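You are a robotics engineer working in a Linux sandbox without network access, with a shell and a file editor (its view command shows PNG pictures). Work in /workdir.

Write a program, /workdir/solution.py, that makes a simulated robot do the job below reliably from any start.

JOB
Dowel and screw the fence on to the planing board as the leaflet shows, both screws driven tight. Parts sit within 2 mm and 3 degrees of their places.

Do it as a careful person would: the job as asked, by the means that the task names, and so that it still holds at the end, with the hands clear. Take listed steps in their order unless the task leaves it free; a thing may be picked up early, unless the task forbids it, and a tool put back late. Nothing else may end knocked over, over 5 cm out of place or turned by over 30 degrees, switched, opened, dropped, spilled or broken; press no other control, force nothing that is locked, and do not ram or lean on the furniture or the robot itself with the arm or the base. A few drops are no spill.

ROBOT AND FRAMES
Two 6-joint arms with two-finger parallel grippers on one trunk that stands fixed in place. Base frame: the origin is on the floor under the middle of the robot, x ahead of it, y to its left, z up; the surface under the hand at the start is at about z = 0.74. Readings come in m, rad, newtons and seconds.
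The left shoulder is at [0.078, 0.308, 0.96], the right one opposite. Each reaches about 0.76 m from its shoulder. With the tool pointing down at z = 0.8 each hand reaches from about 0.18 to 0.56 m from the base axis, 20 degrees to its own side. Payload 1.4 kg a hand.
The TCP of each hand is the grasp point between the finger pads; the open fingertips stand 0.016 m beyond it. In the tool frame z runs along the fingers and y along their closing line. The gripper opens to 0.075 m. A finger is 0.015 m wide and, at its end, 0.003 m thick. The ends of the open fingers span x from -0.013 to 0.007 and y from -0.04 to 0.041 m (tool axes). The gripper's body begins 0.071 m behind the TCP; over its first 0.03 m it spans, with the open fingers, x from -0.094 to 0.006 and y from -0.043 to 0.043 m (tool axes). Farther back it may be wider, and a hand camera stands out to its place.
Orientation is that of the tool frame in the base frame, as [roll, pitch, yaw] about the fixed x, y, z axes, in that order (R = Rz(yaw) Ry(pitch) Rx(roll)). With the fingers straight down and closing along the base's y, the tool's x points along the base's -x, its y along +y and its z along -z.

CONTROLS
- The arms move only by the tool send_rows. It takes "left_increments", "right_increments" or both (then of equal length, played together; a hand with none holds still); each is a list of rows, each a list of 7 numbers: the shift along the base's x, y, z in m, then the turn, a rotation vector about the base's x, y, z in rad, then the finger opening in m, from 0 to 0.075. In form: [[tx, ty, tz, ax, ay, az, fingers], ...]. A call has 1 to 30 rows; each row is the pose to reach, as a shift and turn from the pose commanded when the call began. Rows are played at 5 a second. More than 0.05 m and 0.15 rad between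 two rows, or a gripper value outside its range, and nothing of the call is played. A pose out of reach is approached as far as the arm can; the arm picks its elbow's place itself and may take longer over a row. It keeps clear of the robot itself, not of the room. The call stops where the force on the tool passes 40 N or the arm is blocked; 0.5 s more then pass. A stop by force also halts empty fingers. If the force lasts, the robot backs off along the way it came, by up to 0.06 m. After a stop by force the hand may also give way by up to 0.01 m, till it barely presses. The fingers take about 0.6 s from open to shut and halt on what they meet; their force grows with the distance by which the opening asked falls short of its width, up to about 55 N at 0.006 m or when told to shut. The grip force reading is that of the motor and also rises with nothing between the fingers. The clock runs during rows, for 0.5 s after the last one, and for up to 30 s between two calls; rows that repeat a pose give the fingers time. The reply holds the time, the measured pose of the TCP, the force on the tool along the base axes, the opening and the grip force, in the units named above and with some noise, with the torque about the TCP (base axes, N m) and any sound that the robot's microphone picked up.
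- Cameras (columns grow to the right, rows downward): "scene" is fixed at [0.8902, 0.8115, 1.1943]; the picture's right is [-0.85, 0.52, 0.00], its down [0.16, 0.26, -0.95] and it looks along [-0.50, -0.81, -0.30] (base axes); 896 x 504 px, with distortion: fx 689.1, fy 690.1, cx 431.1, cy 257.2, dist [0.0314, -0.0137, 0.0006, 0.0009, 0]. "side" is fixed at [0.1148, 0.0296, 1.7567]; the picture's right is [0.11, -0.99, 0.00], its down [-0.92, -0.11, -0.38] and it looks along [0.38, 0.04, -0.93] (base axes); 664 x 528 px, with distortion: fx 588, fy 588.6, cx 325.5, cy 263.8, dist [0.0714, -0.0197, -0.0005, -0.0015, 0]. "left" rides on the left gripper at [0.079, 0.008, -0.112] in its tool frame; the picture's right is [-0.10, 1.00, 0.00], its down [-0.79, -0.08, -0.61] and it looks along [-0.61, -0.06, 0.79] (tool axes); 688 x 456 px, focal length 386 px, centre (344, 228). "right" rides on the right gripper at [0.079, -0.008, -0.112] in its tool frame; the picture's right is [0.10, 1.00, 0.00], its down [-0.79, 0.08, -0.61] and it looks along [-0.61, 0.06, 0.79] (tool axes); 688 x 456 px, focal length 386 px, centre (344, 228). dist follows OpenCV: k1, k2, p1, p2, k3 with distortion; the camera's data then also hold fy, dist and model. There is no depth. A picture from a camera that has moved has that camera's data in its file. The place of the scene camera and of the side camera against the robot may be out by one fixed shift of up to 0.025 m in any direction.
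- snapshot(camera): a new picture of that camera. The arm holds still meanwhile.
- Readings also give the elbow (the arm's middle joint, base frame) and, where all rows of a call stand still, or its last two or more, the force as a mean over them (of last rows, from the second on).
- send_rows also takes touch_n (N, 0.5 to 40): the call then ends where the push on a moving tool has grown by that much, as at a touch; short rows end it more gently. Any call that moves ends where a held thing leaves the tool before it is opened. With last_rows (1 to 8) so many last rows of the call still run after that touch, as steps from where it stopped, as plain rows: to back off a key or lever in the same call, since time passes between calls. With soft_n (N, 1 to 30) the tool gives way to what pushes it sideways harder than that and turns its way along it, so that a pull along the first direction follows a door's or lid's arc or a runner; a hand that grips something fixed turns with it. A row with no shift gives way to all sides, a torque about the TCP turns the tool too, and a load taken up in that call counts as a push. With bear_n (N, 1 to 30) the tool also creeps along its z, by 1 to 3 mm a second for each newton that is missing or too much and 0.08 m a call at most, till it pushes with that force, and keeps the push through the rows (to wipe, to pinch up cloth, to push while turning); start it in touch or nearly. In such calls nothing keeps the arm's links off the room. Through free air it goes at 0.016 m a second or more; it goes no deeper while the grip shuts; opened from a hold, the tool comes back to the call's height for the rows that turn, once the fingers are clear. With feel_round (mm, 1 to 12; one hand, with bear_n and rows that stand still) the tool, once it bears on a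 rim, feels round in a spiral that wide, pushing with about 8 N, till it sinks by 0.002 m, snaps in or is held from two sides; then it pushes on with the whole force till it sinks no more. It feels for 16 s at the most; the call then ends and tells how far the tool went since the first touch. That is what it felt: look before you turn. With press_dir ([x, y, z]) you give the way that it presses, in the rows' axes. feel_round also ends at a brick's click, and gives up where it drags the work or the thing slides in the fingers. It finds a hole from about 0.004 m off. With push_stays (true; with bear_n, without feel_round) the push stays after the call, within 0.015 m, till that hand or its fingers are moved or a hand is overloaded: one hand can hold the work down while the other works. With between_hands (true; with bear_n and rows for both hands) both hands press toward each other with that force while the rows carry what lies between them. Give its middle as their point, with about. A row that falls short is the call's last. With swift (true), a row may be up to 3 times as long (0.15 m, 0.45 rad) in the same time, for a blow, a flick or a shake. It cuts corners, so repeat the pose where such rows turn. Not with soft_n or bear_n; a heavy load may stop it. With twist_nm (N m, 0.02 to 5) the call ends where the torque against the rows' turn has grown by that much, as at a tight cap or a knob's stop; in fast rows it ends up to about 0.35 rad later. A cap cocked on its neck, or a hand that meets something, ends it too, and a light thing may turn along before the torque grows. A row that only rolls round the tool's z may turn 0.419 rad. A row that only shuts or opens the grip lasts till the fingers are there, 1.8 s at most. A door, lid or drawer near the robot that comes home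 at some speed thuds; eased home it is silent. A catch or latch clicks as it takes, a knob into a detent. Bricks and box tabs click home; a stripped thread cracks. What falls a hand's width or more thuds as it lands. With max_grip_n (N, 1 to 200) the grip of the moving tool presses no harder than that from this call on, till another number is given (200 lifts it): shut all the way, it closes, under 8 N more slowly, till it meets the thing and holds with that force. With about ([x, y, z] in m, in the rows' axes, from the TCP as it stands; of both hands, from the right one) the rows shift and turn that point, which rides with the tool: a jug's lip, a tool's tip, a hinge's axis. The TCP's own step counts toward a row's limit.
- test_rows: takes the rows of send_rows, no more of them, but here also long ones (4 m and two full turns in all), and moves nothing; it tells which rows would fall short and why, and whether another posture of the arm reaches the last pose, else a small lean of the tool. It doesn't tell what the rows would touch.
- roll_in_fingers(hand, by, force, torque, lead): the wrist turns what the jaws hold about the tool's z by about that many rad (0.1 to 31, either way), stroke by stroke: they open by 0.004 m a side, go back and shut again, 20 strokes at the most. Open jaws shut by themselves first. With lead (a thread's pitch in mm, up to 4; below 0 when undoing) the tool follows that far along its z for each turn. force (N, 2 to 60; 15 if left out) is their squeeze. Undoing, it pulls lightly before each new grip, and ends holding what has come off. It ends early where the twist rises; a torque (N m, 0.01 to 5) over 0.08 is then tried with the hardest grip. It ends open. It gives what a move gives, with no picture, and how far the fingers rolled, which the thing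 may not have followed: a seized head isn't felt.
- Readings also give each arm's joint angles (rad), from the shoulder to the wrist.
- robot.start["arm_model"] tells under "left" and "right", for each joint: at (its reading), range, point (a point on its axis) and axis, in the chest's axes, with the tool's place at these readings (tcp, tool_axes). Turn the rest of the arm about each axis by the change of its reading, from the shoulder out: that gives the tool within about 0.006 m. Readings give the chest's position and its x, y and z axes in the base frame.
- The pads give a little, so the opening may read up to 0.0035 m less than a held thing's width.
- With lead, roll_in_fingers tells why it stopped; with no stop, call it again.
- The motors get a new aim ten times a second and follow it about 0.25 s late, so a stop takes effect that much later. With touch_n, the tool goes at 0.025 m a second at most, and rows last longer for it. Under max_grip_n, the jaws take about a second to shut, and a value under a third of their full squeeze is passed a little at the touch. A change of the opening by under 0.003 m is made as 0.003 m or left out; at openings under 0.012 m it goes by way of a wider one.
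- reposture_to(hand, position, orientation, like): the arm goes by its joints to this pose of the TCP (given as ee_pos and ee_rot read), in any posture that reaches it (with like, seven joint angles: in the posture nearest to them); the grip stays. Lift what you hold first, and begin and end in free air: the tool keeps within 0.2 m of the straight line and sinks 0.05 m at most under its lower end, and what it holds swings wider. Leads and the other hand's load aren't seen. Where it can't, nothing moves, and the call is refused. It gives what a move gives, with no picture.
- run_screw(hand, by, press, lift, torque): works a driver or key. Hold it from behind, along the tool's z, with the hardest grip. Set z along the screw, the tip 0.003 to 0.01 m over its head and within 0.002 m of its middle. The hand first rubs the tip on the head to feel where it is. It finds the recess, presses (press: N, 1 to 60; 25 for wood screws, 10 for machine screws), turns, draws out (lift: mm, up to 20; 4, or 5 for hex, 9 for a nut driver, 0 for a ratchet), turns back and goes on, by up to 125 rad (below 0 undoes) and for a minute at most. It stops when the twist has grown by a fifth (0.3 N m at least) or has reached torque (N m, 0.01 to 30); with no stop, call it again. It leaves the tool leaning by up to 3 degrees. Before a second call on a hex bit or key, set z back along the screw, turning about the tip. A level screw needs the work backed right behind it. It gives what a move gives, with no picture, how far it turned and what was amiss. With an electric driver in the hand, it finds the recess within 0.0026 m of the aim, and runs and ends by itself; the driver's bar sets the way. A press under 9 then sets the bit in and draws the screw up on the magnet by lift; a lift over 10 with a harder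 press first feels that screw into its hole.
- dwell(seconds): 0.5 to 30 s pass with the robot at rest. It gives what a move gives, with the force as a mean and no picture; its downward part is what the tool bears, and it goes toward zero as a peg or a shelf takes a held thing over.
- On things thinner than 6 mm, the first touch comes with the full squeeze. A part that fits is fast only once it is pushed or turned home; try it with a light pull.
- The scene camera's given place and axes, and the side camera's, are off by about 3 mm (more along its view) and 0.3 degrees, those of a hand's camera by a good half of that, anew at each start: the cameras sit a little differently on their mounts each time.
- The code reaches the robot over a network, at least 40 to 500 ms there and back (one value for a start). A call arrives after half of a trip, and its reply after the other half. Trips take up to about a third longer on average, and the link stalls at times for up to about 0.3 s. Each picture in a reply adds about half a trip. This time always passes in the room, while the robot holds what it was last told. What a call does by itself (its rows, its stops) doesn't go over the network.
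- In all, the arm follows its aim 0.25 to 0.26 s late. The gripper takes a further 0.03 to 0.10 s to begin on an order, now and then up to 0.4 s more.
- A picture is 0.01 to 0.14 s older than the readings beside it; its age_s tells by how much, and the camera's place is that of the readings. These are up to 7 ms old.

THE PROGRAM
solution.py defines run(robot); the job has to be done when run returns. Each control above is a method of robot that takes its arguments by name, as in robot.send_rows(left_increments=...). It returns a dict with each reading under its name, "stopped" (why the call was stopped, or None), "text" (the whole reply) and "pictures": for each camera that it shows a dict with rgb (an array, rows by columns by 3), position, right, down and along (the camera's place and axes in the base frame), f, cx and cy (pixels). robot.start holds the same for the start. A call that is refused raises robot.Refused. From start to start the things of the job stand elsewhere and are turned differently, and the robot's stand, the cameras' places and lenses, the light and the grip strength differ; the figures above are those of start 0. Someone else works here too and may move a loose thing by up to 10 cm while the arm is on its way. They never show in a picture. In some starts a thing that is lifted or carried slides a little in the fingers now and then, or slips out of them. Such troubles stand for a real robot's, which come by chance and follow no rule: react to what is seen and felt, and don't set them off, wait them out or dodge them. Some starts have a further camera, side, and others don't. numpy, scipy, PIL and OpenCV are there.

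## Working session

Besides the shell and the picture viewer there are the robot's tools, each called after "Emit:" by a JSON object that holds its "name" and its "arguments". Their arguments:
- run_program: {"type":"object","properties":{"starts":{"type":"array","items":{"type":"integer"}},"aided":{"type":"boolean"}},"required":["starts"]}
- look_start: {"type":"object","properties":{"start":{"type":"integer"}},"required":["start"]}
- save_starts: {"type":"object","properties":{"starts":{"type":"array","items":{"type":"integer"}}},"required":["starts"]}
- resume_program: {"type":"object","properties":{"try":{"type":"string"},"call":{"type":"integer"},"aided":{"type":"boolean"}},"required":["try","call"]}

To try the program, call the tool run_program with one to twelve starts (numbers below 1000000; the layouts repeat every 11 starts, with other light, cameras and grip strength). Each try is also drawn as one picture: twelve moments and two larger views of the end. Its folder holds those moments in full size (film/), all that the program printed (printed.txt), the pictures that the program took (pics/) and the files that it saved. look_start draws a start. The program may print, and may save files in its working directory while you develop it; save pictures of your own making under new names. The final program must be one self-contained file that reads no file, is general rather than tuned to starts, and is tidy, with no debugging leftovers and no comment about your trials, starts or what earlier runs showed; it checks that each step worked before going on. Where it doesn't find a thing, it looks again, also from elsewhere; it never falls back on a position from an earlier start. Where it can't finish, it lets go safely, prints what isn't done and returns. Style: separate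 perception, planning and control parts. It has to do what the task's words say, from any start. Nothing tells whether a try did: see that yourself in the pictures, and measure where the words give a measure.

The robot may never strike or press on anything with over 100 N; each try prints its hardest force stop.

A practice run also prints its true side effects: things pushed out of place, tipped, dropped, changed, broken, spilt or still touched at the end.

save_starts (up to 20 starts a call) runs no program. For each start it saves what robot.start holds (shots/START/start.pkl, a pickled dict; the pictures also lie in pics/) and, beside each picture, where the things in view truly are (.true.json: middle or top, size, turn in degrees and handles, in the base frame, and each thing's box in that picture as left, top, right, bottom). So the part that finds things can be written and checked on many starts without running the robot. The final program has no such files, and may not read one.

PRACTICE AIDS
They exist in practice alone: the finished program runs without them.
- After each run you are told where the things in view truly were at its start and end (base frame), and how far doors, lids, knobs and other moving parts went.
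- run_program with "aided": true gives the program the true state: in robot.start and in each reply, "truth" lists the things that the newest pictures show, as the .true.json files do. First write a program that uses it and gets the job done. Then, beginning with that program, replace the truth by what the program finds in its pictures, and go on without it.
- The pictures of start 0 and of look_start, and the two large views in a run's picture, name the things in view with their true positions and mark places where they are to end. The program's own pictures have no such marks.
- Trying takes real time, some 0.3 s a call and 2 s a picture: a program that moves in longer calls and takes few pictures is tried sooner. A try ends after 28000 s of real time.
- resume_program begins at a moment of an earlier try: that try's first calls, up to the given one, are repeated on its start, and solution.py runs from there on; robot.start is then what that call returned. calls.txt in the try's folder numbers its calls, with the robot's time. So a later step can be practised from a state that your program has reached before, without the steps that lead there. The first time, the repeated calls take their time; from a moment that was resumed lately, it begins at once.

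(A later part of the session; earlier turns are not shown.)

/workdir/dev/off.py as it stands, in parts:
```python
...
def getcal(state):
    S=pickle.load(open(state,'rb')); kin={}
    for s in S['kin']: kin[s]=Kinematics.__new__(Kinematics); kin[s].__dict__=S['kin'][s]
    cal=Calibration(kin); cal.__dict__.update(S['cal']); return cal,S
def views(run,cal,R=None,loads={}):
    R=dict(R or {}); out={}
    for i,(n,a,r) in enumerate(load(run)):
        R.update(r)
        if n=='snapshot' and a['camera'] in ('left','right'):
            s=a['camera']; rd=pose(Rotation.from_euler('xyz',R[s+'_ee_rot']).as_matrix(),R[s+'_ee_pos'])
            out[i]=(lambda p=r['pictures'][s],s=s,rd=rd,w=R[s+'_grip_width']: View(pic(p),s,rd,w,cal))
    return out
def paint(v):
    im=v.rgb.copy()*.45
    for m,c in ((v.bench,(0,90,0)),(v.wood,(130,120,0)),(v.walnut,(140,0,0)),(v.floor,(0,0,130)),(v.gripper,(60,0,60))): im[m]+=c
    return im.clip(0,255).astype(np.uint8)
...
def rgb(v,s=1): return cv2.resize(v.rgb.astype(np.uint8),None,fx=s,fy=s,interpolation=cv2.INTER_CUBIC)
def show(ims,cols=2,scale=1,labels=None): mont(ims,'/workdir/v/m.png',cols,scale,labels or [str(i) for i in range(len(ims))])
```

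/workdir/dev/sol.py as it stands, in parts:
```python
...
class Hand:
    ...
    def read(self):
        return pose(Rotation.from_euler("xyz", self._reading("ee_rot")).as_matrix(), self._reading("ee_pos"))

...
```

Emit:
{"name": "run_program", "arguments": {"starts": [0,1,2,3,4,5,6,7,8,9,10], "aided": true}}

```text
start 0: the program ran to its end; ended at 43 s after 24 calls; force stops 0; side effects: none; picture: runs/018_start0/film.png
truly, at the start (base frame, m): rebated birch bed middle [0.449, -0.182, 0.752], turned 95.0 degrees; walnut fence middle [0.638, 0.02, 0.751], turned -179.0 degrees; wooden dowel middle [0.609, -0.084, 0.744], turned 139.0 degrees; wooden dowel middle [0.605, 0.083, 0.744], turned 42.0 degrees; wood screw middle [0.443, 0.083, 0.763], turned 11.0 degrees; wood screw middle [0.473, 0.088, 0.763], turned 11.0 degrees; walnut peg middle [0.405, 0.321, 0.765], turned 90.0 degrees; walnut peg middle [0.405, 0.289, 0.765], turned 90.0 degrees; walnut peg middle [0.405, 0.257, 0.765], turned 90.0 degrees; peg block middle [0.405, 0.273, 0.751], turned -90.0 degrees; electric cross screwdriver middle [0.567, -0.371, 0.899], turned 0.0 degrees; walnut peg middle [0.405, 0.225, 0.765], turned 90.0 degrees; way bar (green end pushed in: it drives in; red: o middle [0.567, -0.376, 0.848], slid to 0.005 (shut -0.005, open 0.005); electric cross screwdriver shaft middle [0.567, -0.37, 0.795], turned to 0.0 degrees (shut 0.0, open 360.0); cross screwdriver middle [0.651, -0.37, 0.841], turned 0.0 degrees; tool block middle [0.61, -0.37, 0.775], turned 0.0 degrees
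truly, at the end (base frame, m): rebated birch bed middle [0.449, -0.182, 0.752], turned 95.0 degrees; walnut fence middle [0.638, 0.02, 0.751], turned -179.0 degrees; wooden dowel middle [0.609, -0.084, 0.744], turned 139.0 degrees; wooden dowel middle [0.605, 0.083, 0.744], turned 42.0 degrees; wood screw middle [0.443, 0.083, 0.763], turned 11.0 degrees; wood screw middle [0.473, 0.088, 0.763], turned 11.0 degrees; screw stand middle [0.429, 0.079, 0.756], turned 11.0 degrees; slotted stile middle [0.525, 0.16, 0.756], turned 1.0 degrees; walnut peg middle [0.405, 0.225, 0.765], turned 90.0 degrees; walnut peg middle [0.405, 0.257, 0.765], turned 90.0 degrees; peg block middle [0.405, 0.273, 0.751], turned -90.0 degrees; walnut peg middle [0.405, 0.289, 0.765], turned 90.0 degrees; tenoned rail middle [0.585, 0.228, 0.756], turned -89.0 degrees; walnut peg middle [0.405, 0.321, 0.765], turned 90.0 degrees; electric cross screwdriver middle [0.567, -0.371, 0.899], turned 0.0 degrees; tenoned rail middle [0.585, 0.297, 0.756], turned -91.0 degrees
truly, parts that move: way bar (green end pushed in: it drives in; red: o slides from -5 (shut) to 5 (open) mm: 5 at the start, 5 to 5 on the way, 5 at the end; electric cross screwdriver shaft turns from 0 (shut) to 360 (open) degrees: 0 at the start, 0 to 0 on the way, 0 at the end
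NO ROOM -0.0005496390902601345
[(231, 231), (130, 197), (77, 192), (69, 194)]
r 219 219 0.04 | r 160 160 0.03 | r 111 111 0.05 | r 104 104 0.02 | r 248 248 0.05 | NO ROOM -0.0004812410881571028
l 142 155 0.12 | l 183 183 0.07 | l 208 209 0.05 | NO ROOM -0.032486545129122794
CUT ['left hand out of reach, approached as far as the arm can: row 7 (row 7: joint 4 at its end (1 is at the shoulder); short by 0.005 m and 0.052 rad)']
l 160 160 0.05 | NO ROOM -0.0034235680950570613
CUT ['left hand out of reach, approached as far as the arm can: row 4 (row 4: joint 4 at its end (1 is at the shoulder); short by 0.007 m and 0.052 rad)']
l 216 216 0.06 | [ 0.4476 -0.1788  0.0943]
CHECKPOINT 24

start 1: the program ran to its end; ended at 38 s after 24 calls; force stops 0; side effects: none; picture: runs/018_start1/film.png
truly, at the start (base frame, m): rebated birch bed middle [0.47, -0.165, 0.752], turned 90.0 degrees; walnut fence middle [0.652, 0.048, 0.751], turned 56.0 degrees; wooden dowel middle [0.593, -0.059, 0.744], turned -145.0 degrees; wooden dowel middle [0.509, -0.008, 0.744], turned 62.0 degrees; wood screw middle [0.503, 0.072, 0.763], turned -13.0 degrees; wood screw middle [0.532, 0.065, 0.763], turned -13.0 degrees; walnut peg middle [0.405, 0.321, 0.765], turned 90.0 degrees; walnut peg middle [0.405, 0.289, 0.765], turned 90.0 degrees; walnut peg middle [0.405, 0.257, 0.765], turned 90.0 degrees; peg block middle [0.405, 0.273, 0.751], turned -90.0 degrees; electric cross screwdriver middle [0.567, -0.371, 0.899], turned 0.0 degrees; walnut peg middle [0.405, 0.225, 0.765], turned 90.0 degrees; way bar (green end pushed in: it drives in; red: o middle [0.567, -0.376, 0.848], slid to 0.005 (shut -0.005, open 0.005); electric cross screwdriver shaft middle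 [0.567, -0.37, 0.795], turned to 0.0 degrees (shut 0.0, open 360.0); cross screwdriver middle [0.651, -0.37, 0.841], turned 0.0 degrees; tenoned rail middle [0.585, 0.297, 0.756], turned -91.0 degrees
truly, at the end (base frame, m): rebated birch bed middle [0.47, -0.165, 0.752], turned 90.0 degrees; walnut fence middle [0.652, 0.048, 0.751], turned 56.0 degrees; wooden dowel middle [0.593, -0.059, 0.744], turned -145.0 degrees; wooden dowel middle [0.509, -0.008, 0.744], turned 62.0 degrees; wood screw middle [0.503, 0.072, 0.763], turned -13.0 degrees; wood screw middle [0.532, 0.065, 0.763], turned -13.0 degrees; screw stand middle [0.488, 0.075, 0.756], turned -13.0 degrees; slotted stile middle [0.525, 0.16, 0.756], turned 1.0 degrees; walnut peg middle [0.405, 0.225, 0.765], turned 90.0 degrees; walnut peg middle [0.405, 0.257, 0.765], turned 90.0 degrees; peg block middle [0.405, 0.273, 0.751], turned -90.0 degrees; tenoned rail middle [0.585, 0.228, 0.756], turned -89.0 degrees; walnut peg middle [0.405, 0.289, 0.765], turned 90.0 degrees; walnut peg middle [0.405, 0.321, 0.765], turned 90.0 degrees; tenoned rail middle [0.585, 0.297, 0.756], turned -91.0 degrees; electric cross screwdriver middle [0.567, -0.371, 0.899], turned 0.0 degrees
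truly, parts that move: way bar (green end pushed in: it drives in; red: o slides from -5 (shut) to 5 (open) mm: 5 at the start, 5 to 5 on the way, 5 at the end; electric cross screwdriver shaft turns from 0 (shut) to 360 (open) degrees: 0 at the start, 0 to 0 on the way, 0 at the end
NO ROOM -0.0004377076624408005
[(214, 214), (127, 175), (75, 163), (65, 187)]
r 239 240 0.04 | r 161 161 0.05 | r 121 121 0.03 | r 104 105 0.05 | r 248 248 0.04 | NO ROOM -0.0004886067404916927
l 128 140 0.16 | l 88 182 0.19 | l 109 201 0.12 | NO ROOM -0.025072742534688885
CUT ['left hand out of reach, approached as far as the arm can: row 9 (row 9: joint 4 at its end (1 is at the shoulder); short by 0.009 m and 0.122 rad)']
l 87 103 0.15 | NO ROOM -0.005475563880845136
CUT ['left hand out of reach, approached as far as the arm can: row 5 (row 5: joint 4 at its end (1 is at the shoulder); short by 0.006 m and 0.052 rad)']
l 154 176 0.21 | [ 0.4594 -0.1565  0.0253]
CHECKPOINT 24

start 2: the program ran to its end; ended at 36 s after 24 calls; force stops 0; side effects: none; picture: runs/018_start2/film.png
truly, at the start (base frame, m): rebated birch bed middle [0.498, -0.112, 0.752], turned 92.0 degrees; walnut fence middle [0.658, -0.045, 0.751], turned -97.0 degrees; wooden dowel middle [0.386, 0.113, 0.744], turned -49.0 degrees; wooden dowel middle [0.625, 0.141, 0.744], turned 142.0 degrees; wood screw middle [0.504, 0.104, 0.763], turned 8.0 degrees; wood screw middle [0.533, 0.108, 0.763], turned 8.0 degrees; walnut peg middle [0.455, 0.371, 0.765], turned 90.0 degrees; walnut peg middle [0.455, 0.339, 0.765], turned 90.0 degrees; walnut peg middle [0.455, 0.307, 0.765], turned 90.0 degrees; peg block middle [0.455, 0.323, 0.751], turned -90.0 degrees; walnut peg middle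 [0.455, 0.275, 0.765], turned 90.0 degrees; electric cross screwdriver middle [0.617, -0.321, 0.899], turned 0.0 degrees; screw stand middle [0.489, 0.102, 0.756], turned 8.0 degrees
truly, at the end (base frame, m): rebated birch bed middle [0.498, -0.112, 0.752], turned 92.0 degrees; walnut fence middle [0.658, -0.045, 0.751], turned -97.0 degrees; wooden dowel middle [0.386, 0.113, 0.744], turned -49.0 degrees; wooden dowel middle [0.625, 0.141, 0.744], turned 142.0 degrees; wood screw middle [0.504, 0.104, 0.763], turned 8.0 degrees; wood screw middle [0.533, 0.108, 0.763], turned 8.0 degrees; screw stand middle [0.489, 0.102, 0.756], turned 8.0 degrees; walnut peg middle [0.455, 0.275, 0.765], turned 90.0 degrees; slotted stile middle [0.575, 0.21, 0.756], turned 1.0 degrees; walnut peg middle [0.455, 0.307, 0.765], turned 90.0 degrees; peg block middle [0.455, 0.323, 0.751], turned -90.0 degrees; walnut peg middle [0.455, 0.339, 0.765], turned 90.0 degrees; walnut peg middle [0.455, 0.371, 0.765], turned 90.0 degrees; tenoned rail middle [0.635, 0.278, 0.756], turned -89.0 degrees; electric cross screwdriver middle [0.617, -0.321, 0.899], turned 0.0 degrees; tenoned rail middle [0.635, 0.347, 0.756], turned -91.0 degrees
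truly, parts that move: way bar (green end pushed in: it drives in; red: o slides from -5 (shut) to 5 (open) mm: 5 at the start, 5 to 5 on the way, 5 at the end; electric cross screwdriver shaft turns from 0 (shut) to 360 (open) degrees: 0 at the start, 0 to 0 on the way, 0 at the end
NO ROOM -0.0004775313535463122
[(190, 190), (121, 161), (73, 134), (68, 140)]
r 267 267 0.02 | r 151 151 0.04 | r 137 137 0.05 | r 102 102 0.05 | r 248 248 0.03 | NO ROOM -0.0005999041059722377
l 120 131 0.16 | l 189 189 0.04 | l 224 224 0.04 | NO ROOM -0.035516546540872905
CUT ['left hand out of reach, approached as far as the arm can: row 6 (row 6: joint 4 at its end (1 is at the shoulder); short by 0.003 m and 0.07 rad)']
l 179 179 0.04 | NO ROOM -0.0058708985486282785
CUT ['left hand out of reach, approached as far as the arm can: row 5 (row 5: joint 4 at its end (1 is at the shoulder); short by 0.006 m and 0.052 rad)']
l 235 235 0.04 | [ 0.5022 -0.108   0.0397]
CHECKPOINT 24

start 3: the program ran to its end; ended at 39 s after 24 calls; force stops 0; side effects: none; picture: runs/018_start3/film.png
truly, at the start (base frame, m): rebated birch bed middle [0.495, -0.13, 0.752], turned 88.0 degrees; walnut fence middle [0.678, 0.076, 0.751], turned -175.0 degrees; wooden dowel middle [0.681, -0.075, 0.744], turned 74.0 degrees; wooden dowel middle [0.544, 0.108, 0.744], turned -156.0 degrees; wood screw middle [0.465, 0.071, 0.763], turned 10.0 degrees; wood screw middle [0.494, 0.076, 0.763], turned 10.0 degrees; walnut peg middle [0.455, 0.321, 0.765], turned 90.0 degrees; electric cross screwdriver middle [0.617, -0.371, 0.899], turned 0.0 degrees; screw stand middle [0.45, 0.068, 0.756], turned 10.0 degrees; walnut peg middle [0.455, 0.289, 0.765], turned 90.0 degrees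; way bar (green end pushed in: it drives in; red: o middle [0.617, -0.376, 0.848], slid to 0.005 (shut -0.005, open 0.005); walnut peg middle [0.455, 0.257, 0.765], turned 90.0 degrees; peg block middle [0.455, 0.273, 0.751], turned -90.0 degrees; electric cross screwdriver shaft middle [0.617, -0.37, 0.795], turned to 0.0 degrees (shut 0.0, open 360.0); walnut peg middle [0.455, 0.225, 0.765], turned 90.0 degrees; tool block middle [0.66, -0.37, 0.775], turned 0.0 degrees
truly, at the end (base frame, m): rebated birch bed middle [0.495, -0.13, 0.752], turned 88.0 degrees; walnut fence middle [0.678, 0.076, 0.751], turned -175.0 degrees; wooden dowel middle [0.681, -0.075, 0.744], turned 74.0 degrees; wooden dowel middle [0.544, 0.108, 0.744], turned -156.0 degrees; wood screw middle [0.465, 0.071, 0.763], turned 10.0 degrees; wood screw middle [0.494, 0.076, 0.763], turned 10.0 degrees; screw stand middle [0.45, 0.068, 0.756], turned 10.0 degrees; walnut peg middle [0.455, 0.225, 0.765], turned 90.0 degrees; walnut peg middle [0.455, 0.257, 0.765], turned 90.0 degrees; slotted stile middle [0.575, 0.16, 0.756], turned 1.0 degrees; peg block middle [0.455, 0.273, 0.751], turned -90.0 degrees; walnut peg middle [0.455, 0.289, 0.765], turned 90.0 degrees; walnut peg middle [0.455, 0.321, 0.765], turned 90.0 degrees; tenoned rail middle [0.635, 0.228, 0.756], turned -89.0 degrees; tenoned rail middle [0.635, 0.297, 0.756], turned -91.0 degrees; electric cross screwdriver middle [0.617, -0.371, 0.899], turned 0.0 degrees
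truly, parts that move: way bar (green end pushed in: it drives in; red: o slides from -5 (shut) to 5 (open) mm: 5 at the start, 5 to 5 on the way, 5 at the end; electric cross screwdriver shaft turns from 0 (shut) to 360 (open) degrees: 0 at the start, 0 to 0 on the way, 0 at the end
NO ROOM -0.0005249987791871025
[(206, 207), (121, 166), (81, 152), (75, 167)]
r 247 248 0.04 | r 153 153 0.05 | r 127 127 0.04 | r 104 104 0.06 | r 248 248 0.04 | NO ROOM -0.00021865684008077758
l 122 122 0.03 | l 190 190 0.06 | l 218 218 0.05 | NO ROOM -0.033841009106243394
CUT ['left hand out of reach, approached as far as the arm can: row 7 (row 7: joint 4 at its end (1 is at the shoulder); short by 0.006 m and 0.122 rad)']
l 160 160 0.04 | NO ROOM -0.0038109685135336415
CUT ['left hand out of reach, approached as far as the arm can: row 5 (row 5: joint 4 at its end (1 is at the shoulder); short by 0.01 m and 0.105 rad)']
l 208 208 0.03 | [ 0.4938 -0.1254 -0.0244]
CHECKPOINT 24

start 4: the program ran to its end; ended at 36 s after 24 calls; force stops 0; side effects: none; picture: runs/018_start4/film.png
truly, at the start (base frame, m): rebated birch bed middle [0.466, -0.182, 0.752], turned 94.0 degrees; walnut fence middle [0.623, 0.063, 0.751], turned -22.0 degrees; wooden dowel middle [0.333, -0.022, 0.744], turned -166.0 degrees; wooden dowel middle [0.66, -0.018, 0.744], turned 33.0 degrees; wood screw middle [0.446, 0.055, 0.763], turned -27.0 degrees; wood screw middle [0.473, 0.042, 0.763], turned -27.0 degrees; walnut peg middle [0.405, 0.321, 0.765], turned 90.0 degrees; walnut peg middle [0.405, 0.289, 0.765], turned 90.0 degrees; walnut peg middle [0.405, 0.257, 0.765], turned 90.0 degrees; peg block middle [0.405, 0.273, 0.751], turned -90.0 degrees; walnut peg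 middle [0.405, 0.225, 0.765], turned 90.0 degrees; electric cross screwdriver middle [0.567, -0.371, 0.899], turned 0.0 degrees; way bar (green end pushed in: it drives in; red: o middle [0.567, -0.376, 0.848], slid to 0.005 (shut -0.005, open 0.005); screw stand middle [0.432, 0.062, 0.756], turned -27.0 degrees; tenoned rail middle [0.585, 0.297, 0.756], turned -91.0 degrees; electric cross screwdriver shaft middle [0.567, -0.37, 0.795], turned to 0.0 degrees (shut 0.0, open 360.0)
truly, at the end (base frame, m): rebated birch bed middle [0.466, -0.182, 0.752], turned 94.0 degrees; walnut fence middle [0.623, 0.063, 0.751], turned -22.0 degrees; wooden dowel middle [0.333, -0.022, 0.744], turned -166.0 degrees; wooden dowel middle [0.66, -0.018, 0.744], turned 33.0 degrees; wood screw middle [0.446, 0.055, 0.763], turned -27.0 degrees; wood screw middle [0.473, 0.042, 0.763], turned -27.0 degrees; screw stand middle [0.432, 0.062, 0.756], turned -27.0 degrees; slotted stile middle [0.525, 0.16, 0.756], turned 1.0 degrees; walnut peg middle [0.405, 0.225, 0.765], turned 90.0 degrees; walnut peg middle [0.405, 0.257, 0.765], turned 90.0 degrees; tenoned rail middle [0.585, 0.228, 0.756], turned -89.0 degrees; peg block middle [0.405, 0.273, 0.751], turned -90.0 degrees; walnut peg middle [0.405, 0.289, 0.765], turned 90.0 degrees; walnut peg middle [0.405, 0.321, 0.765], turned 90.0 degrees; electric cross screwdriver middle [0.567, -0.371, 0.899], turned 0.0 degrees; tenoned rail middle [0.585, 0.297, 0.756], turned -91.0 degrees
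truly, parts that move: way bar (green end pushed in: it drives in; red: o slides from -5 (shut) to 5 (open) mm: 5 at the start, 5 to 5 on the way, 5 at the end; electric cross screwdriver shaft turns from 0 (shut) to 360 (open) degrees: 0 at the start, 0 to 0 on the way, 0 at the end
NO ROOM -0.00039885085843607284
[(220, 220), (122, 184), (77, 182), (68, 192)]
r 175 221 0.28 | r 147 147 0.05 | r 121 121 0.05 | r 109 109 0.05 | r 248 248 0.05 | l 146 162 0.13 | l 181 181 0.09 | l 162 219 0.23 | NO ROOM -0.028667304734087184
CUT ['left hand out of reach, approached as far as the arm can: row 8 (row 8: joint 4 at its end (1 is at the shoulder); short by 0.005 m and 0.07 rad)']
l 155 155 0.13 | CUT ['left hand out of reach, approached as far as the arm can: row 5 (row 5: joint 4 at its end (1 is at the shoulder); short by 0.007 m and 0.07 rad)']
l 249 249 0.04 | [ 0.4603 -0.179   0.0775]
CHECKPOINT 24

start 5: the program ran to its end; ended at 41 s after 24 calls; force stops 0; side effects: none; picture: runs/018_start5/film.png
truly, at the start (base frame, m): rebated birch bed middle [0.433, -0.188, 0.752], turned 91.0 degrees; walnut fence middle [0.661, 0.059, 0.751], turned -10.0 degrees; wooden dowel middle [0.575, -0.013, 0.744], turned 151.0 degrees; wooden dowel middle [0.646, 0.117, 0.744], turned 131.0 degrees; wood screw middle [0.483, 0.035, 0.763], turned 3.0 degrees; wood screw middle [0.513, 0.036, 0.763], turned 3.0 degrees; walnut peg middle [0.405, 0.289, 0.765], turned 90.0 degrees; walnut peg middle [0.405, 0.257, 0.765], turned 90.0 degrees; peg block middle [0.405, 0.273, 0.751], turned -90.0 degrees; walnut peg middle [0.405, 0.225, 0.765], turned 90.0 degrees; electric cross screwdriver middle [0.567, -0.371, 0.899], turned 0.0 degrees;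 screw stand middle [0.468, 0.033, 0.756], turned 3.0 degrees; way bar (green end pushed in: it drives in; red: o middle [0.567, -0.376, 0.848], slid to 0.005 (shut -0.005, open 0.005); tenoned rail middle [0.585, 0.297, 0.756], turned -91.0 degrees; electric cross screwdriver shaft middle [0.567, -0.37, 0.795], turned to 0.0 degrees (shut 0.0, open 360.0); slotted stile middle [0.63, 0.505, 0.756], turned -90.0 degrees
truly, at the end (base frame, m): rebated birch bed middle [0.433, -0.188, 0.752], turned 91.0 degrees; walnut fence middle [0.661, 0.059, 0.751], turned -10.0 degrees; wooden dowel middle [0.575, -0.013, 0.744], turned 151.0 degrees; wooden dowel middle [0.646, 0.117, 0.744], turned 131.0 degrees; wood screw middle [0.483, 0.035, 0.763], turned 3.0 degrees; wood screw middle [0.513, 0.036, 0.763], turned 3.0 degrees; screw stand middle [0.468, 0.033, 0.756], turned 3.0 degrees; slotted stile middle [0.525, 0.16, 0.756], turned 1.0 degrees; walnut peg middle [0.405, 0.225, 0.765], turned 90.0 degrees; walnut peg middle [0.405, 0.257, 0.765], turned 90.0 degrees; peg block middle [0.405, 0.273, 0.751], turned -90.0 degrees; walnut peg middle [0.405, 0.289, 0.765], turned 90.0 degrees; tenoned rail middle [0.585, 0.228, 0.756], turned -89.0 degrees; electric cross screwdriver middle [0.567, -0.371, 0.899], turned 0.0 degrees; way bar (green end pushed in: it drives in; red: o middle [0.567, -0.376, 0.848], slid to 0.005 (shut -0.005, open 0.005); tenoned rail middle [0.585, 0.297, 0.756], turned -91.0 degrees
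truly, parts that move: way bar (green end pushed in: it drives in; red: o slides from -5 (shut) to 5 (open) mm: 5 at the start, 5 to 5 on the way, 5 at the end; electric cross screwdriver shaft turns from 0 (shut) to 360 (open) degrees: 0 at the start, 0 to 0 on the way, 0 at the end
NO ROOM -0.0003994241921201569
[(213, 233), (126, 197), (90, 189), (65, 197)]
r 209 209 0.03 | r 176 176 0.03 | r 114 114 0.04 | r 101 101 0.03 | r 243 243 0.05 | NO ROOM -0.0004182838704045011
l 151 190 0.19 | l 161 183 0.16 | l 192 192 0.04 | NO ROOM -0.03701951256021365
CUT ['left hand out of reach, approached as far as the arm can: row 6 (row 6: joint 4 at its end (1 is at the shoulder); short by 0.006 m and 0.052 rad)']
l 183 183 0.04 | NO ROOM -0.006784552856193504
CUT ['left hand out of reach, approached as far as the arm can: row 4 (row 4: joint 4 at its end (1 is at the shoulder); short by 0.015 m and 0.122 rad)']
l 227 227 0.05 | [ 0.4322 -0.1955 -0.0115]
CHECKPOINT 24

start 6: the program ran to its end; ended at 36 s after 24 calls; force stops 0; side effects: none; picture: runs/018_start6/film.png
truly, at the start (base frame, m): rebated birch bed middle [0.45, 0.013, 0.752], turned 84.0 degrees; walnut fence middle [0.648, 0.022, 0.751], turned -89.0 degrees; wooden dowel middle [0.591, 0.223, 0.744], turned 53.0 degrees; wooden dowel middle [0.599, 0.06, 0.744], turned -106.0 degrees; wood screw middle [0.457, 0.198, 0.763], turned 5.0 degrees; wood screw middle [0.487, 0.2, 0.763], turned 5.0 degrees; screw stand middle [0.442, 0.196, 0.756], turned 5.0 degrees; walnut peg middle [0.405, 0.375, 0.765], turned 90.0 degrees; walnut peg middle [0.405, 0.407, 0.765], turned 90.0 degrees; slotted stile middle [0.525, 0.31, 0.756], turned 1.0 degrees; peg block middle [0.405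, 0.423, 0.751], turned -90.0 degrees; walnut peg middle [0.405, 0.439, 0.765], turned 90.0 degrees; walnut peg middle [0.405, 0.471, 0.765], turned 90.0 degrees; electric cross screwdriver middle [0.567, -0.221, 0.899], turned 0.0 degrees; tenoned rail middle [0.585, 0.378, 0.756], turned -89.0 degrees; tenoned rail middle [0.585, 0.447, 0.756], turned -91.0 degrees
truly, at the end (base frame, m): rebated birch bed middle [0.468, -0.036, 0.752], turned 84.0 degrees; walnut fence middle [0.648, 0.022, 0.751], turned -89.0 degrees; wooden dowel middle [0.591, 0.223, 0.744], turned 53.0 degrees; wooden dowel middle [0.599, 0.06, 0.744], turned -106.0 degrees; wood screw middle [0.457, 0.198, 0.763], turned 5.0 degrees; wood screw middle [0.487, 0.2, 0.763], turned 5.0 degrees; screw stand middle [0.442, 0.196, 0.756], turned 5.0 degrees; slotted stile middle [0.525, 0.31, 0.756], turned 1.0 degrees; walnut peg middle [0.405, 0.375, 0.765], turned 90.0 degrees; walnut peg middle [0.405, 0.407, 0.765], turned 90.0 degrees; tenoned rail middle [0.585, 0.378, 0.756], turned -89.0 degrees; electric cross screwdriver middle [0.567, -0.221, 0.899], turned 0.0 degrees; peg block middle [0.405, 0.423, 0.751], turned -90.0 degrees; way bar (green end pushed in: it drives in; red: o middle [0.567, -0.226, 0.848], slid to 0.005 (shut -0.005, open 0.005); walnut peg middle [0.405, 0.439, 0.765], turned 90.0 degrees; electric cross screwdriver shaft middle [0.567, -0.22, 0.795], turned to 0.0 degrees (shut 0.0, open 360.0)
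truly, parts that move: way bar (green end pushed in: it drives in; red: o slides from -5 (shut) to 5 (open) mm: 5 at the start, 5 to 5 on the way, 5 at the end; electric cross screwdriver shaft turns from 0 (shut) to 360 (open) degrees: 0 at the start, 0 to 0 on the way, 0 at the end
NO ROOM -0.00043329743839359836
[(147, 199), (89, 196), (70, 100), (80, 130)]
r 128 134 0.05 | r 140 140 0.05 | r 153 163 0.09 | r 112 117 0.05 | r 114 234 0.16 | NO ROOM -0.0007538204684087724
l 184 185 0.04 | l 182 215 0.38 | l 136 173 0.47 | NO ROOM -0.02965443832373742
CUT ['left hand out of reach, approached as far as the arm can: row 7 (row 7: joint 4 at its end (1 is at the shoulder); short by 0.008 m and 0.122 rad)']
l 178 210 0.15 | NO ROOM -0.009644006587044519
CUT ['left hand out of reach, approached as far as the arm can: row 4 (row 4: joint 4 at its end (1 is at the shoulder); short by 0.01 m and 0.105 rad)']
l 185 236 0.29 | [ 0.4621 -0.0102 -0.1556]
CHECKPOINT 24

start 7: the program ran to its end; ended at 39 s after 24 calls; force stops 0; side effects: none; picture: runs/018_start7/film.png
truly, at the start (base frame, m): rebated birch bed middle [0.49, -0.086, 0.752], turned 94.0 degrees; walnut fence middle [0.657, 0.101, 0.751], turned 6.0 degrees; wooden dowel middle [0.501, 0.151, 0.744], turned 77.0 degrees; wooden dowel middle [0.645, -0.072, 0.744], turned 63.0 degrees; wood screw middle [0.501, 0.085, 0.763], turned 2.0 degrees; wood screw middle [0.531, 0.086, 0.763], turned 2.0 degrees; walnut peg middle [0.455, 0.371, 0.765], turned 90.0 degrees; walnut peg middle [0.455, 0.339, 0.765], turned 90.0 degrees; walnut peg middle [0.455, 0.307, 0.765], turned 90.0 degrees; peg block middle [0.455, 0.323, 0.751], turned -90.0 degrees; walnut peg middle [0.455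, 0.275, 0.765], turned 90.0 degrees; electric cross screwdriver middle [0.617, -0.321, 0.899], turned 0.0 degrees; screw stand middle [0.486, 0.084, 0.756], turned 2.0 degrees; way bar (green end pushed in: it drives in; red: o middle [0.617, -0.325, 0.848], slid to 0.005 (shut -0.005, open 0.005); electric cross screwdriver shaft middle [0.617, -0.32, 0.795], turned to 0.0 degrees (shut 0.0, open 360.0); tenoned rail middle [0.635, 0.347, 0.756], turned -91.0 degrees
truly, at the end (base frame, m): rebated birch bed middle [0.49, -0.086, 0.752], turned 94.0 degrees; walnut fence middle [0.657, 0.101, 0.751], turned 6.0 degrees; wooden dowel middle [0.501, 0.151, 0.744], turned 77.0 degrees; wooden dowel middle [0.645, -0.072, 0.744], turned 63.0 degrees; wood screw middle [0.501, 0.085, 0.763], turned 2.0 degrees; wood screw middle [0.531, 0.086, 0.763], turned 2.0 degrees; screw stand middle [0.486, 0.084, 0.756], turned 2.0 degrees; walnut peg middle [0.455, 0.275, 0.765], turned 90.0 degrees; slotted stile middle [0.575, 0.21, 0.756], turned 1.0 degrees; walnut peg middle [0.455, 0.307, 0.765], turned 90.0 degrees; peg block middle [0.455, 0.323, 0.751], turned -90.0 degrees; walnut peg middle [0.455, 0.339, 0.765], turned 90.0 degrees; walnut peg middle [0.455, 0.371, 0.765], turned 90.0 degrees; tenoned rail middle [0.635, 0.278, 0.756], turned -89.0 degrees; electric cross screwdriver middle [0.617, -0.321, 0.899], turned 0.0 degrees; tenoned rail middle [0.635, 0.347, 0.756], turned -91.0 degrees
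truly, parts that move: way bar (green end pushed in: it drives in; red: o slides from -5 (shut) to 5 (open) mm: 5 at the start, 5 to 5 on the way, 5 at the end; electric cross screwdriver shaft turns from 0 (shut) to 360 (open) degrees: 0 at the start, 0 to 0 on the way, 0 at the end
NO ROOM -0.0003294191818508319
[(169, 179), (120, 174), (112, 217), (116, 174)]
r 237 239 0.03 | r 147 147 0.04 | r 134 141 0.04 | r 100 102 0.05 | r 204 249 0.06 | NO ROOM -0.0006585032065425267
l 99 104 0.11 | l 181 185 0.09 | l 199 199 0.04 | NO ROOM -0.03032219666169822
CUT ['left hand out of reach, approached as far as the arm can: row 7 (row 7: joint 4 at its end (1 is at the shoulder); short by 0.005 m and 0.122 rad)']
l 195 195 0.05 | NO ROOM -0.0025976696798314827
CUT ['left hand out of reach, approached as far as the arm can: row 6 (row 6: joint 4 at its end (1 is at the shoulder); short by 0.005 m and 0.052 rad)']
l 242 242 0.03 | [ 0.4861 -0.0816  0.075 ]
CHECKPOINT 24

start 8: the program ran to its end; ended at 35 s after 24 calls; force stops 0; side effects: none; picture: runs/018_start8/film.png
truly, at the start (base frame, m): rebated birch bed middle [0.46, -0.131, 0.752], turned 89.0 degrees; walnut fence middle [0.635, 0.087, 0.751], turned 180.0 degrees; wooden dowel middle [0.496, 0.128, 0.744], turned 168.0 degrees; wooden dowel middle [0.673, 0.026, 0.744], turned -153.0 degrees; wood screw middle [0.473, 0.036, 0.763], turned 2.0 degrees; wood screw middle [0.503, 0.037, 0.763], turned 2.0 degrees; screw stand middle [0.458, 0.035, 0.756], turned 2.0 degrees; electric cross screwdriver middle [0.567, -0.321, 0.899], turned 0.0 degrees; walnut peg middle [0.405, 0.275, 0.765], turned 90.0 degrees; way bar (green end pushed in: it drives in; red: o middle [0.567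, -0.326, 0.848], slid to 0.005 (shut -0.005, open 0.005); walnut peg middle [0.405, 0.307, 0.765], turned 90.0 degrees; electric cross screwdriver shaft middle [0.567, -0.32, 0.795], turned to 0.0 degrees (shut 0.0, open 360.0); slotted stile middle [0.525, 0.21, 0.756], turned 1.0 degrees; peg block middle [0.405, 0.323, 0.751], turned -90.0 degrees; walnut peg middle [0.405, 0.339, 0.765], turned 90.0 degrees; cross screwdriver middle [0.651, -0.32, 0.841], turned 0.0 degrees
truly, at the end (base frame, m): rebated birch bed middle [0.46, -0.131, 0.752], turned 89.0 degrees; walnut fence middle [0.635, 0.087, 0.751], turned 180.0 degrees; wooden dowel middle [0.496, 0.128, 0.744], turned 168.0 degrees; wooden dowel middle [0.673, 0.026, 0.744], turned -153.0 degrees; wood screw middle [0.473, 0.036, 0.763], turned 2.0 degrees; wood screw middle [0.503, 0.037, 0.763], turned 2.0 degrees; screw stand middle [0.458, 0.035, 0.756], turned 2.0 degrees; slotted stile middle [0.525, 0.21, 0.756], turned 1.0 degrees; walnut peg middle [0.405, 0.275, 0.765], turned 90.0 degrees; walnut peg middle [0.405, 0.307, 0.765], turned 90.0 degrees; peg block middle [0.405, 0.323, 0.751], turned -90.0 degrees; walnut peg middle [0.405, 0.339, 0.765], turned 90.0 degrees; tenoned rail middle [0.585, 0.278, 0.756], turned -89.0 degrees; electric cross screwdriver middle [0.567, -0.321, 0.899], turned 0.0 degrees; walnut peg middle [0.405, 0.371, 0.765], turned 90.0 degrees; way bar (green end pushed in: it drives in; red: o middle [0.567, -0.326, 0.848], slid to 0.005 (shut -0.005, open 0.005)
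truly, parts that move: way bar (green end pushed in: it drives in; red: o slides from -5 (shut) to 5 (open) mm: 5 at the start, 5 to 5 on the way, 5 at the end; electric cross screwdriver shaft turns from 0 (shut) to 360 (open) degrees: 0 at the start, 0 to 0 on the way, 0 at the end
NO ROOM -0.0003906189765849
[(212, 212), (132, 171), (83, 155), (73, 174)]
r 246 247 0.04 | r 169 169 0.05 | r 122 122 0.04 | r 104 104 0.05 | r 249 249 0.05 | NO ROOM -0.0015052229170790634
l 142 166 0.16 | l 182 184 0.06 | l 173 173 0.05 | NO ROOM -0.03358680138240435
CUT ['left hand out of reach, approached as far as the arm can: row 6 (row 6: joint 4 at its end (1 is at the shoulder); short by 0.004 m and 0.07 rad)']
l 206 207 0.07 | NO ROOM -0.004736829894793871
CUT ['left hand out of reach, approached as far as the arm can: row 7 (row 7: joint 4 at its end (1 is at the shoulder); short by 0.012 m and 0.122 rad)']
l 178 178 0.04 | [ 0.4516 -0.1329 -0.0257]
CHECKPOINT 24

start 9: the program ran to its end; ended at 36 s after 24 calls; force stops 0; side effects: none; picture: runs/018_start9/film.png
truly, at the start (base frame, m): rebated birch bed middle [0.443, -0.07, 0.752], turned 85.0 degrees; walnut fence middle [0.773, 0.116, 0.751], turned -38.0 degrees; wooden dowel middle [0.624, -0.034, 0.744], turned 15.0 degrees; wooden dowel middle [0.558, 0.175, 0.744], turned -10.0 degrees; wood screw middle [0.481, 0.126, 0.763], turned 8.0 degrees; wood screw middle [0.511, 0.131, 0.763], turned 8.0 degrees; walnut peg middle [0.405, 0.421, 0.765], turned 90.0 degrees; walnut peg middle [0.405, 0.389, 0.765], turned 90.0 degrees; walnut peg middle [0.405, 0.357, 0.765], turned 90.0 degrees; peg block middle [0.405, 0.373, 0.751], turned -90.0 degrees; electric cross screwdriver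 middle [0.567, -0.271, 0.899], turned 0.0 degrees; walnut peg middle [0.405, 0.325, 0.765], turned 90.0 degrees; way bar (green end pushed in: it drives in; red: o middle [0.567, -0.276, 0.848], slid to 0.005 (shut -0.005, open 0.005); electric cross screwdriver shaft middle [0.567, -0.27, 0.795], turned to 0.0 degrees (shut 0.0, open 360.0); screw stand middle [0.466, 0.123, 0.756], turned 8.0 degrees; tool block middle [0.61, -0.27, 0.775], turned 0.0 degrees
truly, at the end (base frame, m): rebated birch bed middle [0.443, -0.07, 0.752], turned 85.0 degrees; walnut fence middle [0.773, 0.116, 0.751], turned -38.0 degrees; wooden dowel middle [0.624, -0.034, 0.744], turned 15.0 degrees; wooden dowel middle [0.558, 0.175, 0.744], turned -10.0 degrees; wood screw middle [0.481, 0.126, 0.763], turned 8.0 degrees; wood screw middle [0.511, 0.131, 0.763], turned 8.0 degrees; screw stand middle [0.466, 0.123, 0.756], turned 8.0 degrees; slotted stile middle [0.525, 0.26, 0.756], turned 1.0 degrees; walnut peg middle [0.405, 0.325, 0.765], turned 90.0 degrees; walnut peg middle [0.405, 0.357, 0.765], turned 90.0 degrees; tenoned rail middle [0.585, 0.328, 0.756], turned -89.0 degrees; electric cross screwdriver middle [0.567, -0.271, 0.899], turned 0.0 degrees; peg block middle [0.405, 0.373, 0.751], turned -90.0 degrees; walnut peg middle [0.405, 0.389, 0.765], turned 90.0 degrees; way bar (green end pushed in: it drives in; red: o middle [0.567, -0.276, 0.848], slid to 0.005 (shut -0.005, open 0.005); walnut peg middle [0.405, 0.421, 0.765], turned 90.0 degrees
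truly, parts that move: way bar (green end pushed in: it drives in; red: o slides from -5 (shut) to 5 (open) mm: 5 at the start, 5 to 5 on the way, 5 at the end; electric cross screwdriver shaft turns from 0 (shut) to 360 (open) degrees: 0 at the start, 0 to 0 on the way, 0 at the end
NO ROOM -0.00040314571671058453
[(183, 187), (134, 194), (92, 160), (70, 112)]
r 160 177 0.13 | r 167 167 0.04 | r 145 145 0.06 | r 96 96 0.03 | r 244 244 0.05 | NO ROOM -0.00016802357043155247
l 166 195 0.28 | l 187 188 0.04 | l 166 171 0.09 | NO ROOM -0.03768855181931077
CUT ['left hand out of reach, approached as far as the arm can: row 7 (row 7: joint 4 at its end (1 is at the shoulder); short by 0.004 m and 0.122 rad)']
l 210 212 0.05 | NO ROOM -0.009076689074710088
CUT ['left hand out of reach, approached as far as the arm can: row 4 (row 4: joint 4 at its end (1 is at the shoulder); short by 0.005 m and 0.052 rad)']
l 239 239 0.04 | [ 0.4417 -0.0779 -0.1097]
CHECKPOINT 24

start 10: the program ran to its end; ended at 40 s after 24 calls; force stops 0; side effects: none; picture: runs/018_start10/film.png
truly, at the start (base frame, m): rebated birch bed middle [0.461, -0.191, 0.752], turned 79.0 degrees; walnut fence middle [0.579, 0.031, 0.751], turned 169.0 degrees; wooden dowel middle [0.607, -0.219, 0.744], turned -20.0 degrees; wooden dowel middle [0.719, -0.066, 0.744], turned 171.0 degrees; wood screw middle [0.441, 0.018, 0.763], turned 1.0 degrees; wood screw middle [0.471, 0.019, 0.763], turned 1.0 degrees; walnut peg middle [0.405, 0.271, 0.765], turned 90.0 degrees; walnut peg middle [0.405, 0.239, 0.765], turned 90.0 degrees; walnut peg middle [0.405, 0.207, 0.765], turned 90.0 degrees; peg block middle [0.405, 0.223, 0.751], turned -90.0 degrees; walnut peg middle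 [0.405, 0.175, 0.765], turned 90.0 degrees; electric cross screwdriver middle [0.567, -0.421, 0.899], turned 0.0 degrees; way bar (green end pushed in: it drives in; red: o middle [0.567, -0.426, 0.848], slid to 0.005 (shut -0.005, open 0.005); electric cross screwdriver shaft middle [0.567, -0.42, 0.795], turned to 0.0 degrees (shut 0.0, open 360.0); tenoned rail middle [0.585, 0.247, 0.756], turned -91.0 degrees; slotted stile middle [0.63, 0.455, 0.756], turned -90.0 degrees
truly, at the end (base frame, m): rebated birch bed middle [0.461, -0.191, 0.752], turned 79.0 degrees; walnut fence middle [0.579, 0.031, 0.751], turned 169.0 degrees; wooden dowel middle [0.607, -0.219, 0.744], turned -20.0 degrees; wooden dowel middle [0.719, -0.066, 0.744], turned 171.0 degrees; wood screw middle [0.441, 0.018, 0.763], turned 1.0 degrees; wood screw middle [0.471, 0.019, 0.763], turned 1.0 degrees; walnut peg middle [0.405, 0.175, 0.765], turned 90.0 degrees; walnut peg middle [0.405, 0.207, 0.765], turned 90.0 degrees; slotted stile middle [0.525, 0.11, 0.756], turned 1.0 degrees; screw stand middle [0.426, 0.017, 0.756], turned 2.0 degrees; walnut peg middle [0.405, 0.239, 0.765], turned 90.0 degrees; peg block middle [0.405, 0.223, 0.751], turned -90.0 degrees; walnut peg middle [0.405, 0.271, 0.765], turned 90.0 degrees; tenoned rail middle [0.585, 0.178, 0.756], turned -89.0 degrees; tenoned rail middle [0.585, 0.247, 0.756], turned -91.0 degrees; electric cross screwdriver middle [0.567, -0.421, 0.899], turned 0.0 degrees
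truly, parts that move: way bar (green end pushed in: it drives in; red: o slides from -5 (shut) to 5 (open) mm: 5 at the start, 5 to 5 on the way, 5 at the end; electric cross screwdriver shaft turns from 0 (shut) to 360 (open) degrees: 0 at the start, 0 to 0 on the way, 0 at the end
NO ROOM -0.0004614073877405645
[(214, 214), (128, 182), (73, 206), (84, 213)]
r 235 235 0.07 | r 162 162 0.05 | r 148 149 0.05 | r 90 90 0.03 | r 235 235 0.05 | NO ROOM -0.0016909917230211625
CUT ['left hand out of reach, approached as far as the arm can: row 10 (row 10: joint 4 at its end (1 is at the shoulder); short by 0.005 m and 0.017 rad)']
l 159 191 0.23 | l 109 194 0.1 | l 216 216 0.06 | NO ROOM -0.036560034446131276
CUT ['left hand out of reach, approached as far as the arm can: row 7 (row 7: joint 4 at its end (1 is at the shoulder); short by 0.011 m and 0.105 rad)']
l 155 155 0.05 | NO ROOM -0.007849854810048252
CUT ['left hand out of reach, approached as far as the arm can: row 5 (row 5: joint 4 at its end (1 is at the shoulder); short by 0.013 m and 0.122 rad)']
l 207 207 0.04 | [ 0.4536 -0.2047 -0.2115]
CHECKPOINT 24
```

```bash
cd /workdir; cat > /tmp/a.py <<'E'
exec(open('/workdir/dev/off.py').read())
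ims=[];lab=[]
for k,i in ((1,17),(4,5),(7,13),(10,17),(5,15),(9,5)):
    cal,S=getcal(f'runs/018_start{k}/state24.pkl'); V=views(f'runs/018_start{k}',cal); i=min(V,key=lambda j:abs(j-i)); v=V[i]()
    ims+=[rgb(v),paint(v)]; lab+=[f'{k}:{i}','']
show(ims,4,.6,lab)
E
python3 /tmp/a.py
```

```text
(no output)
```

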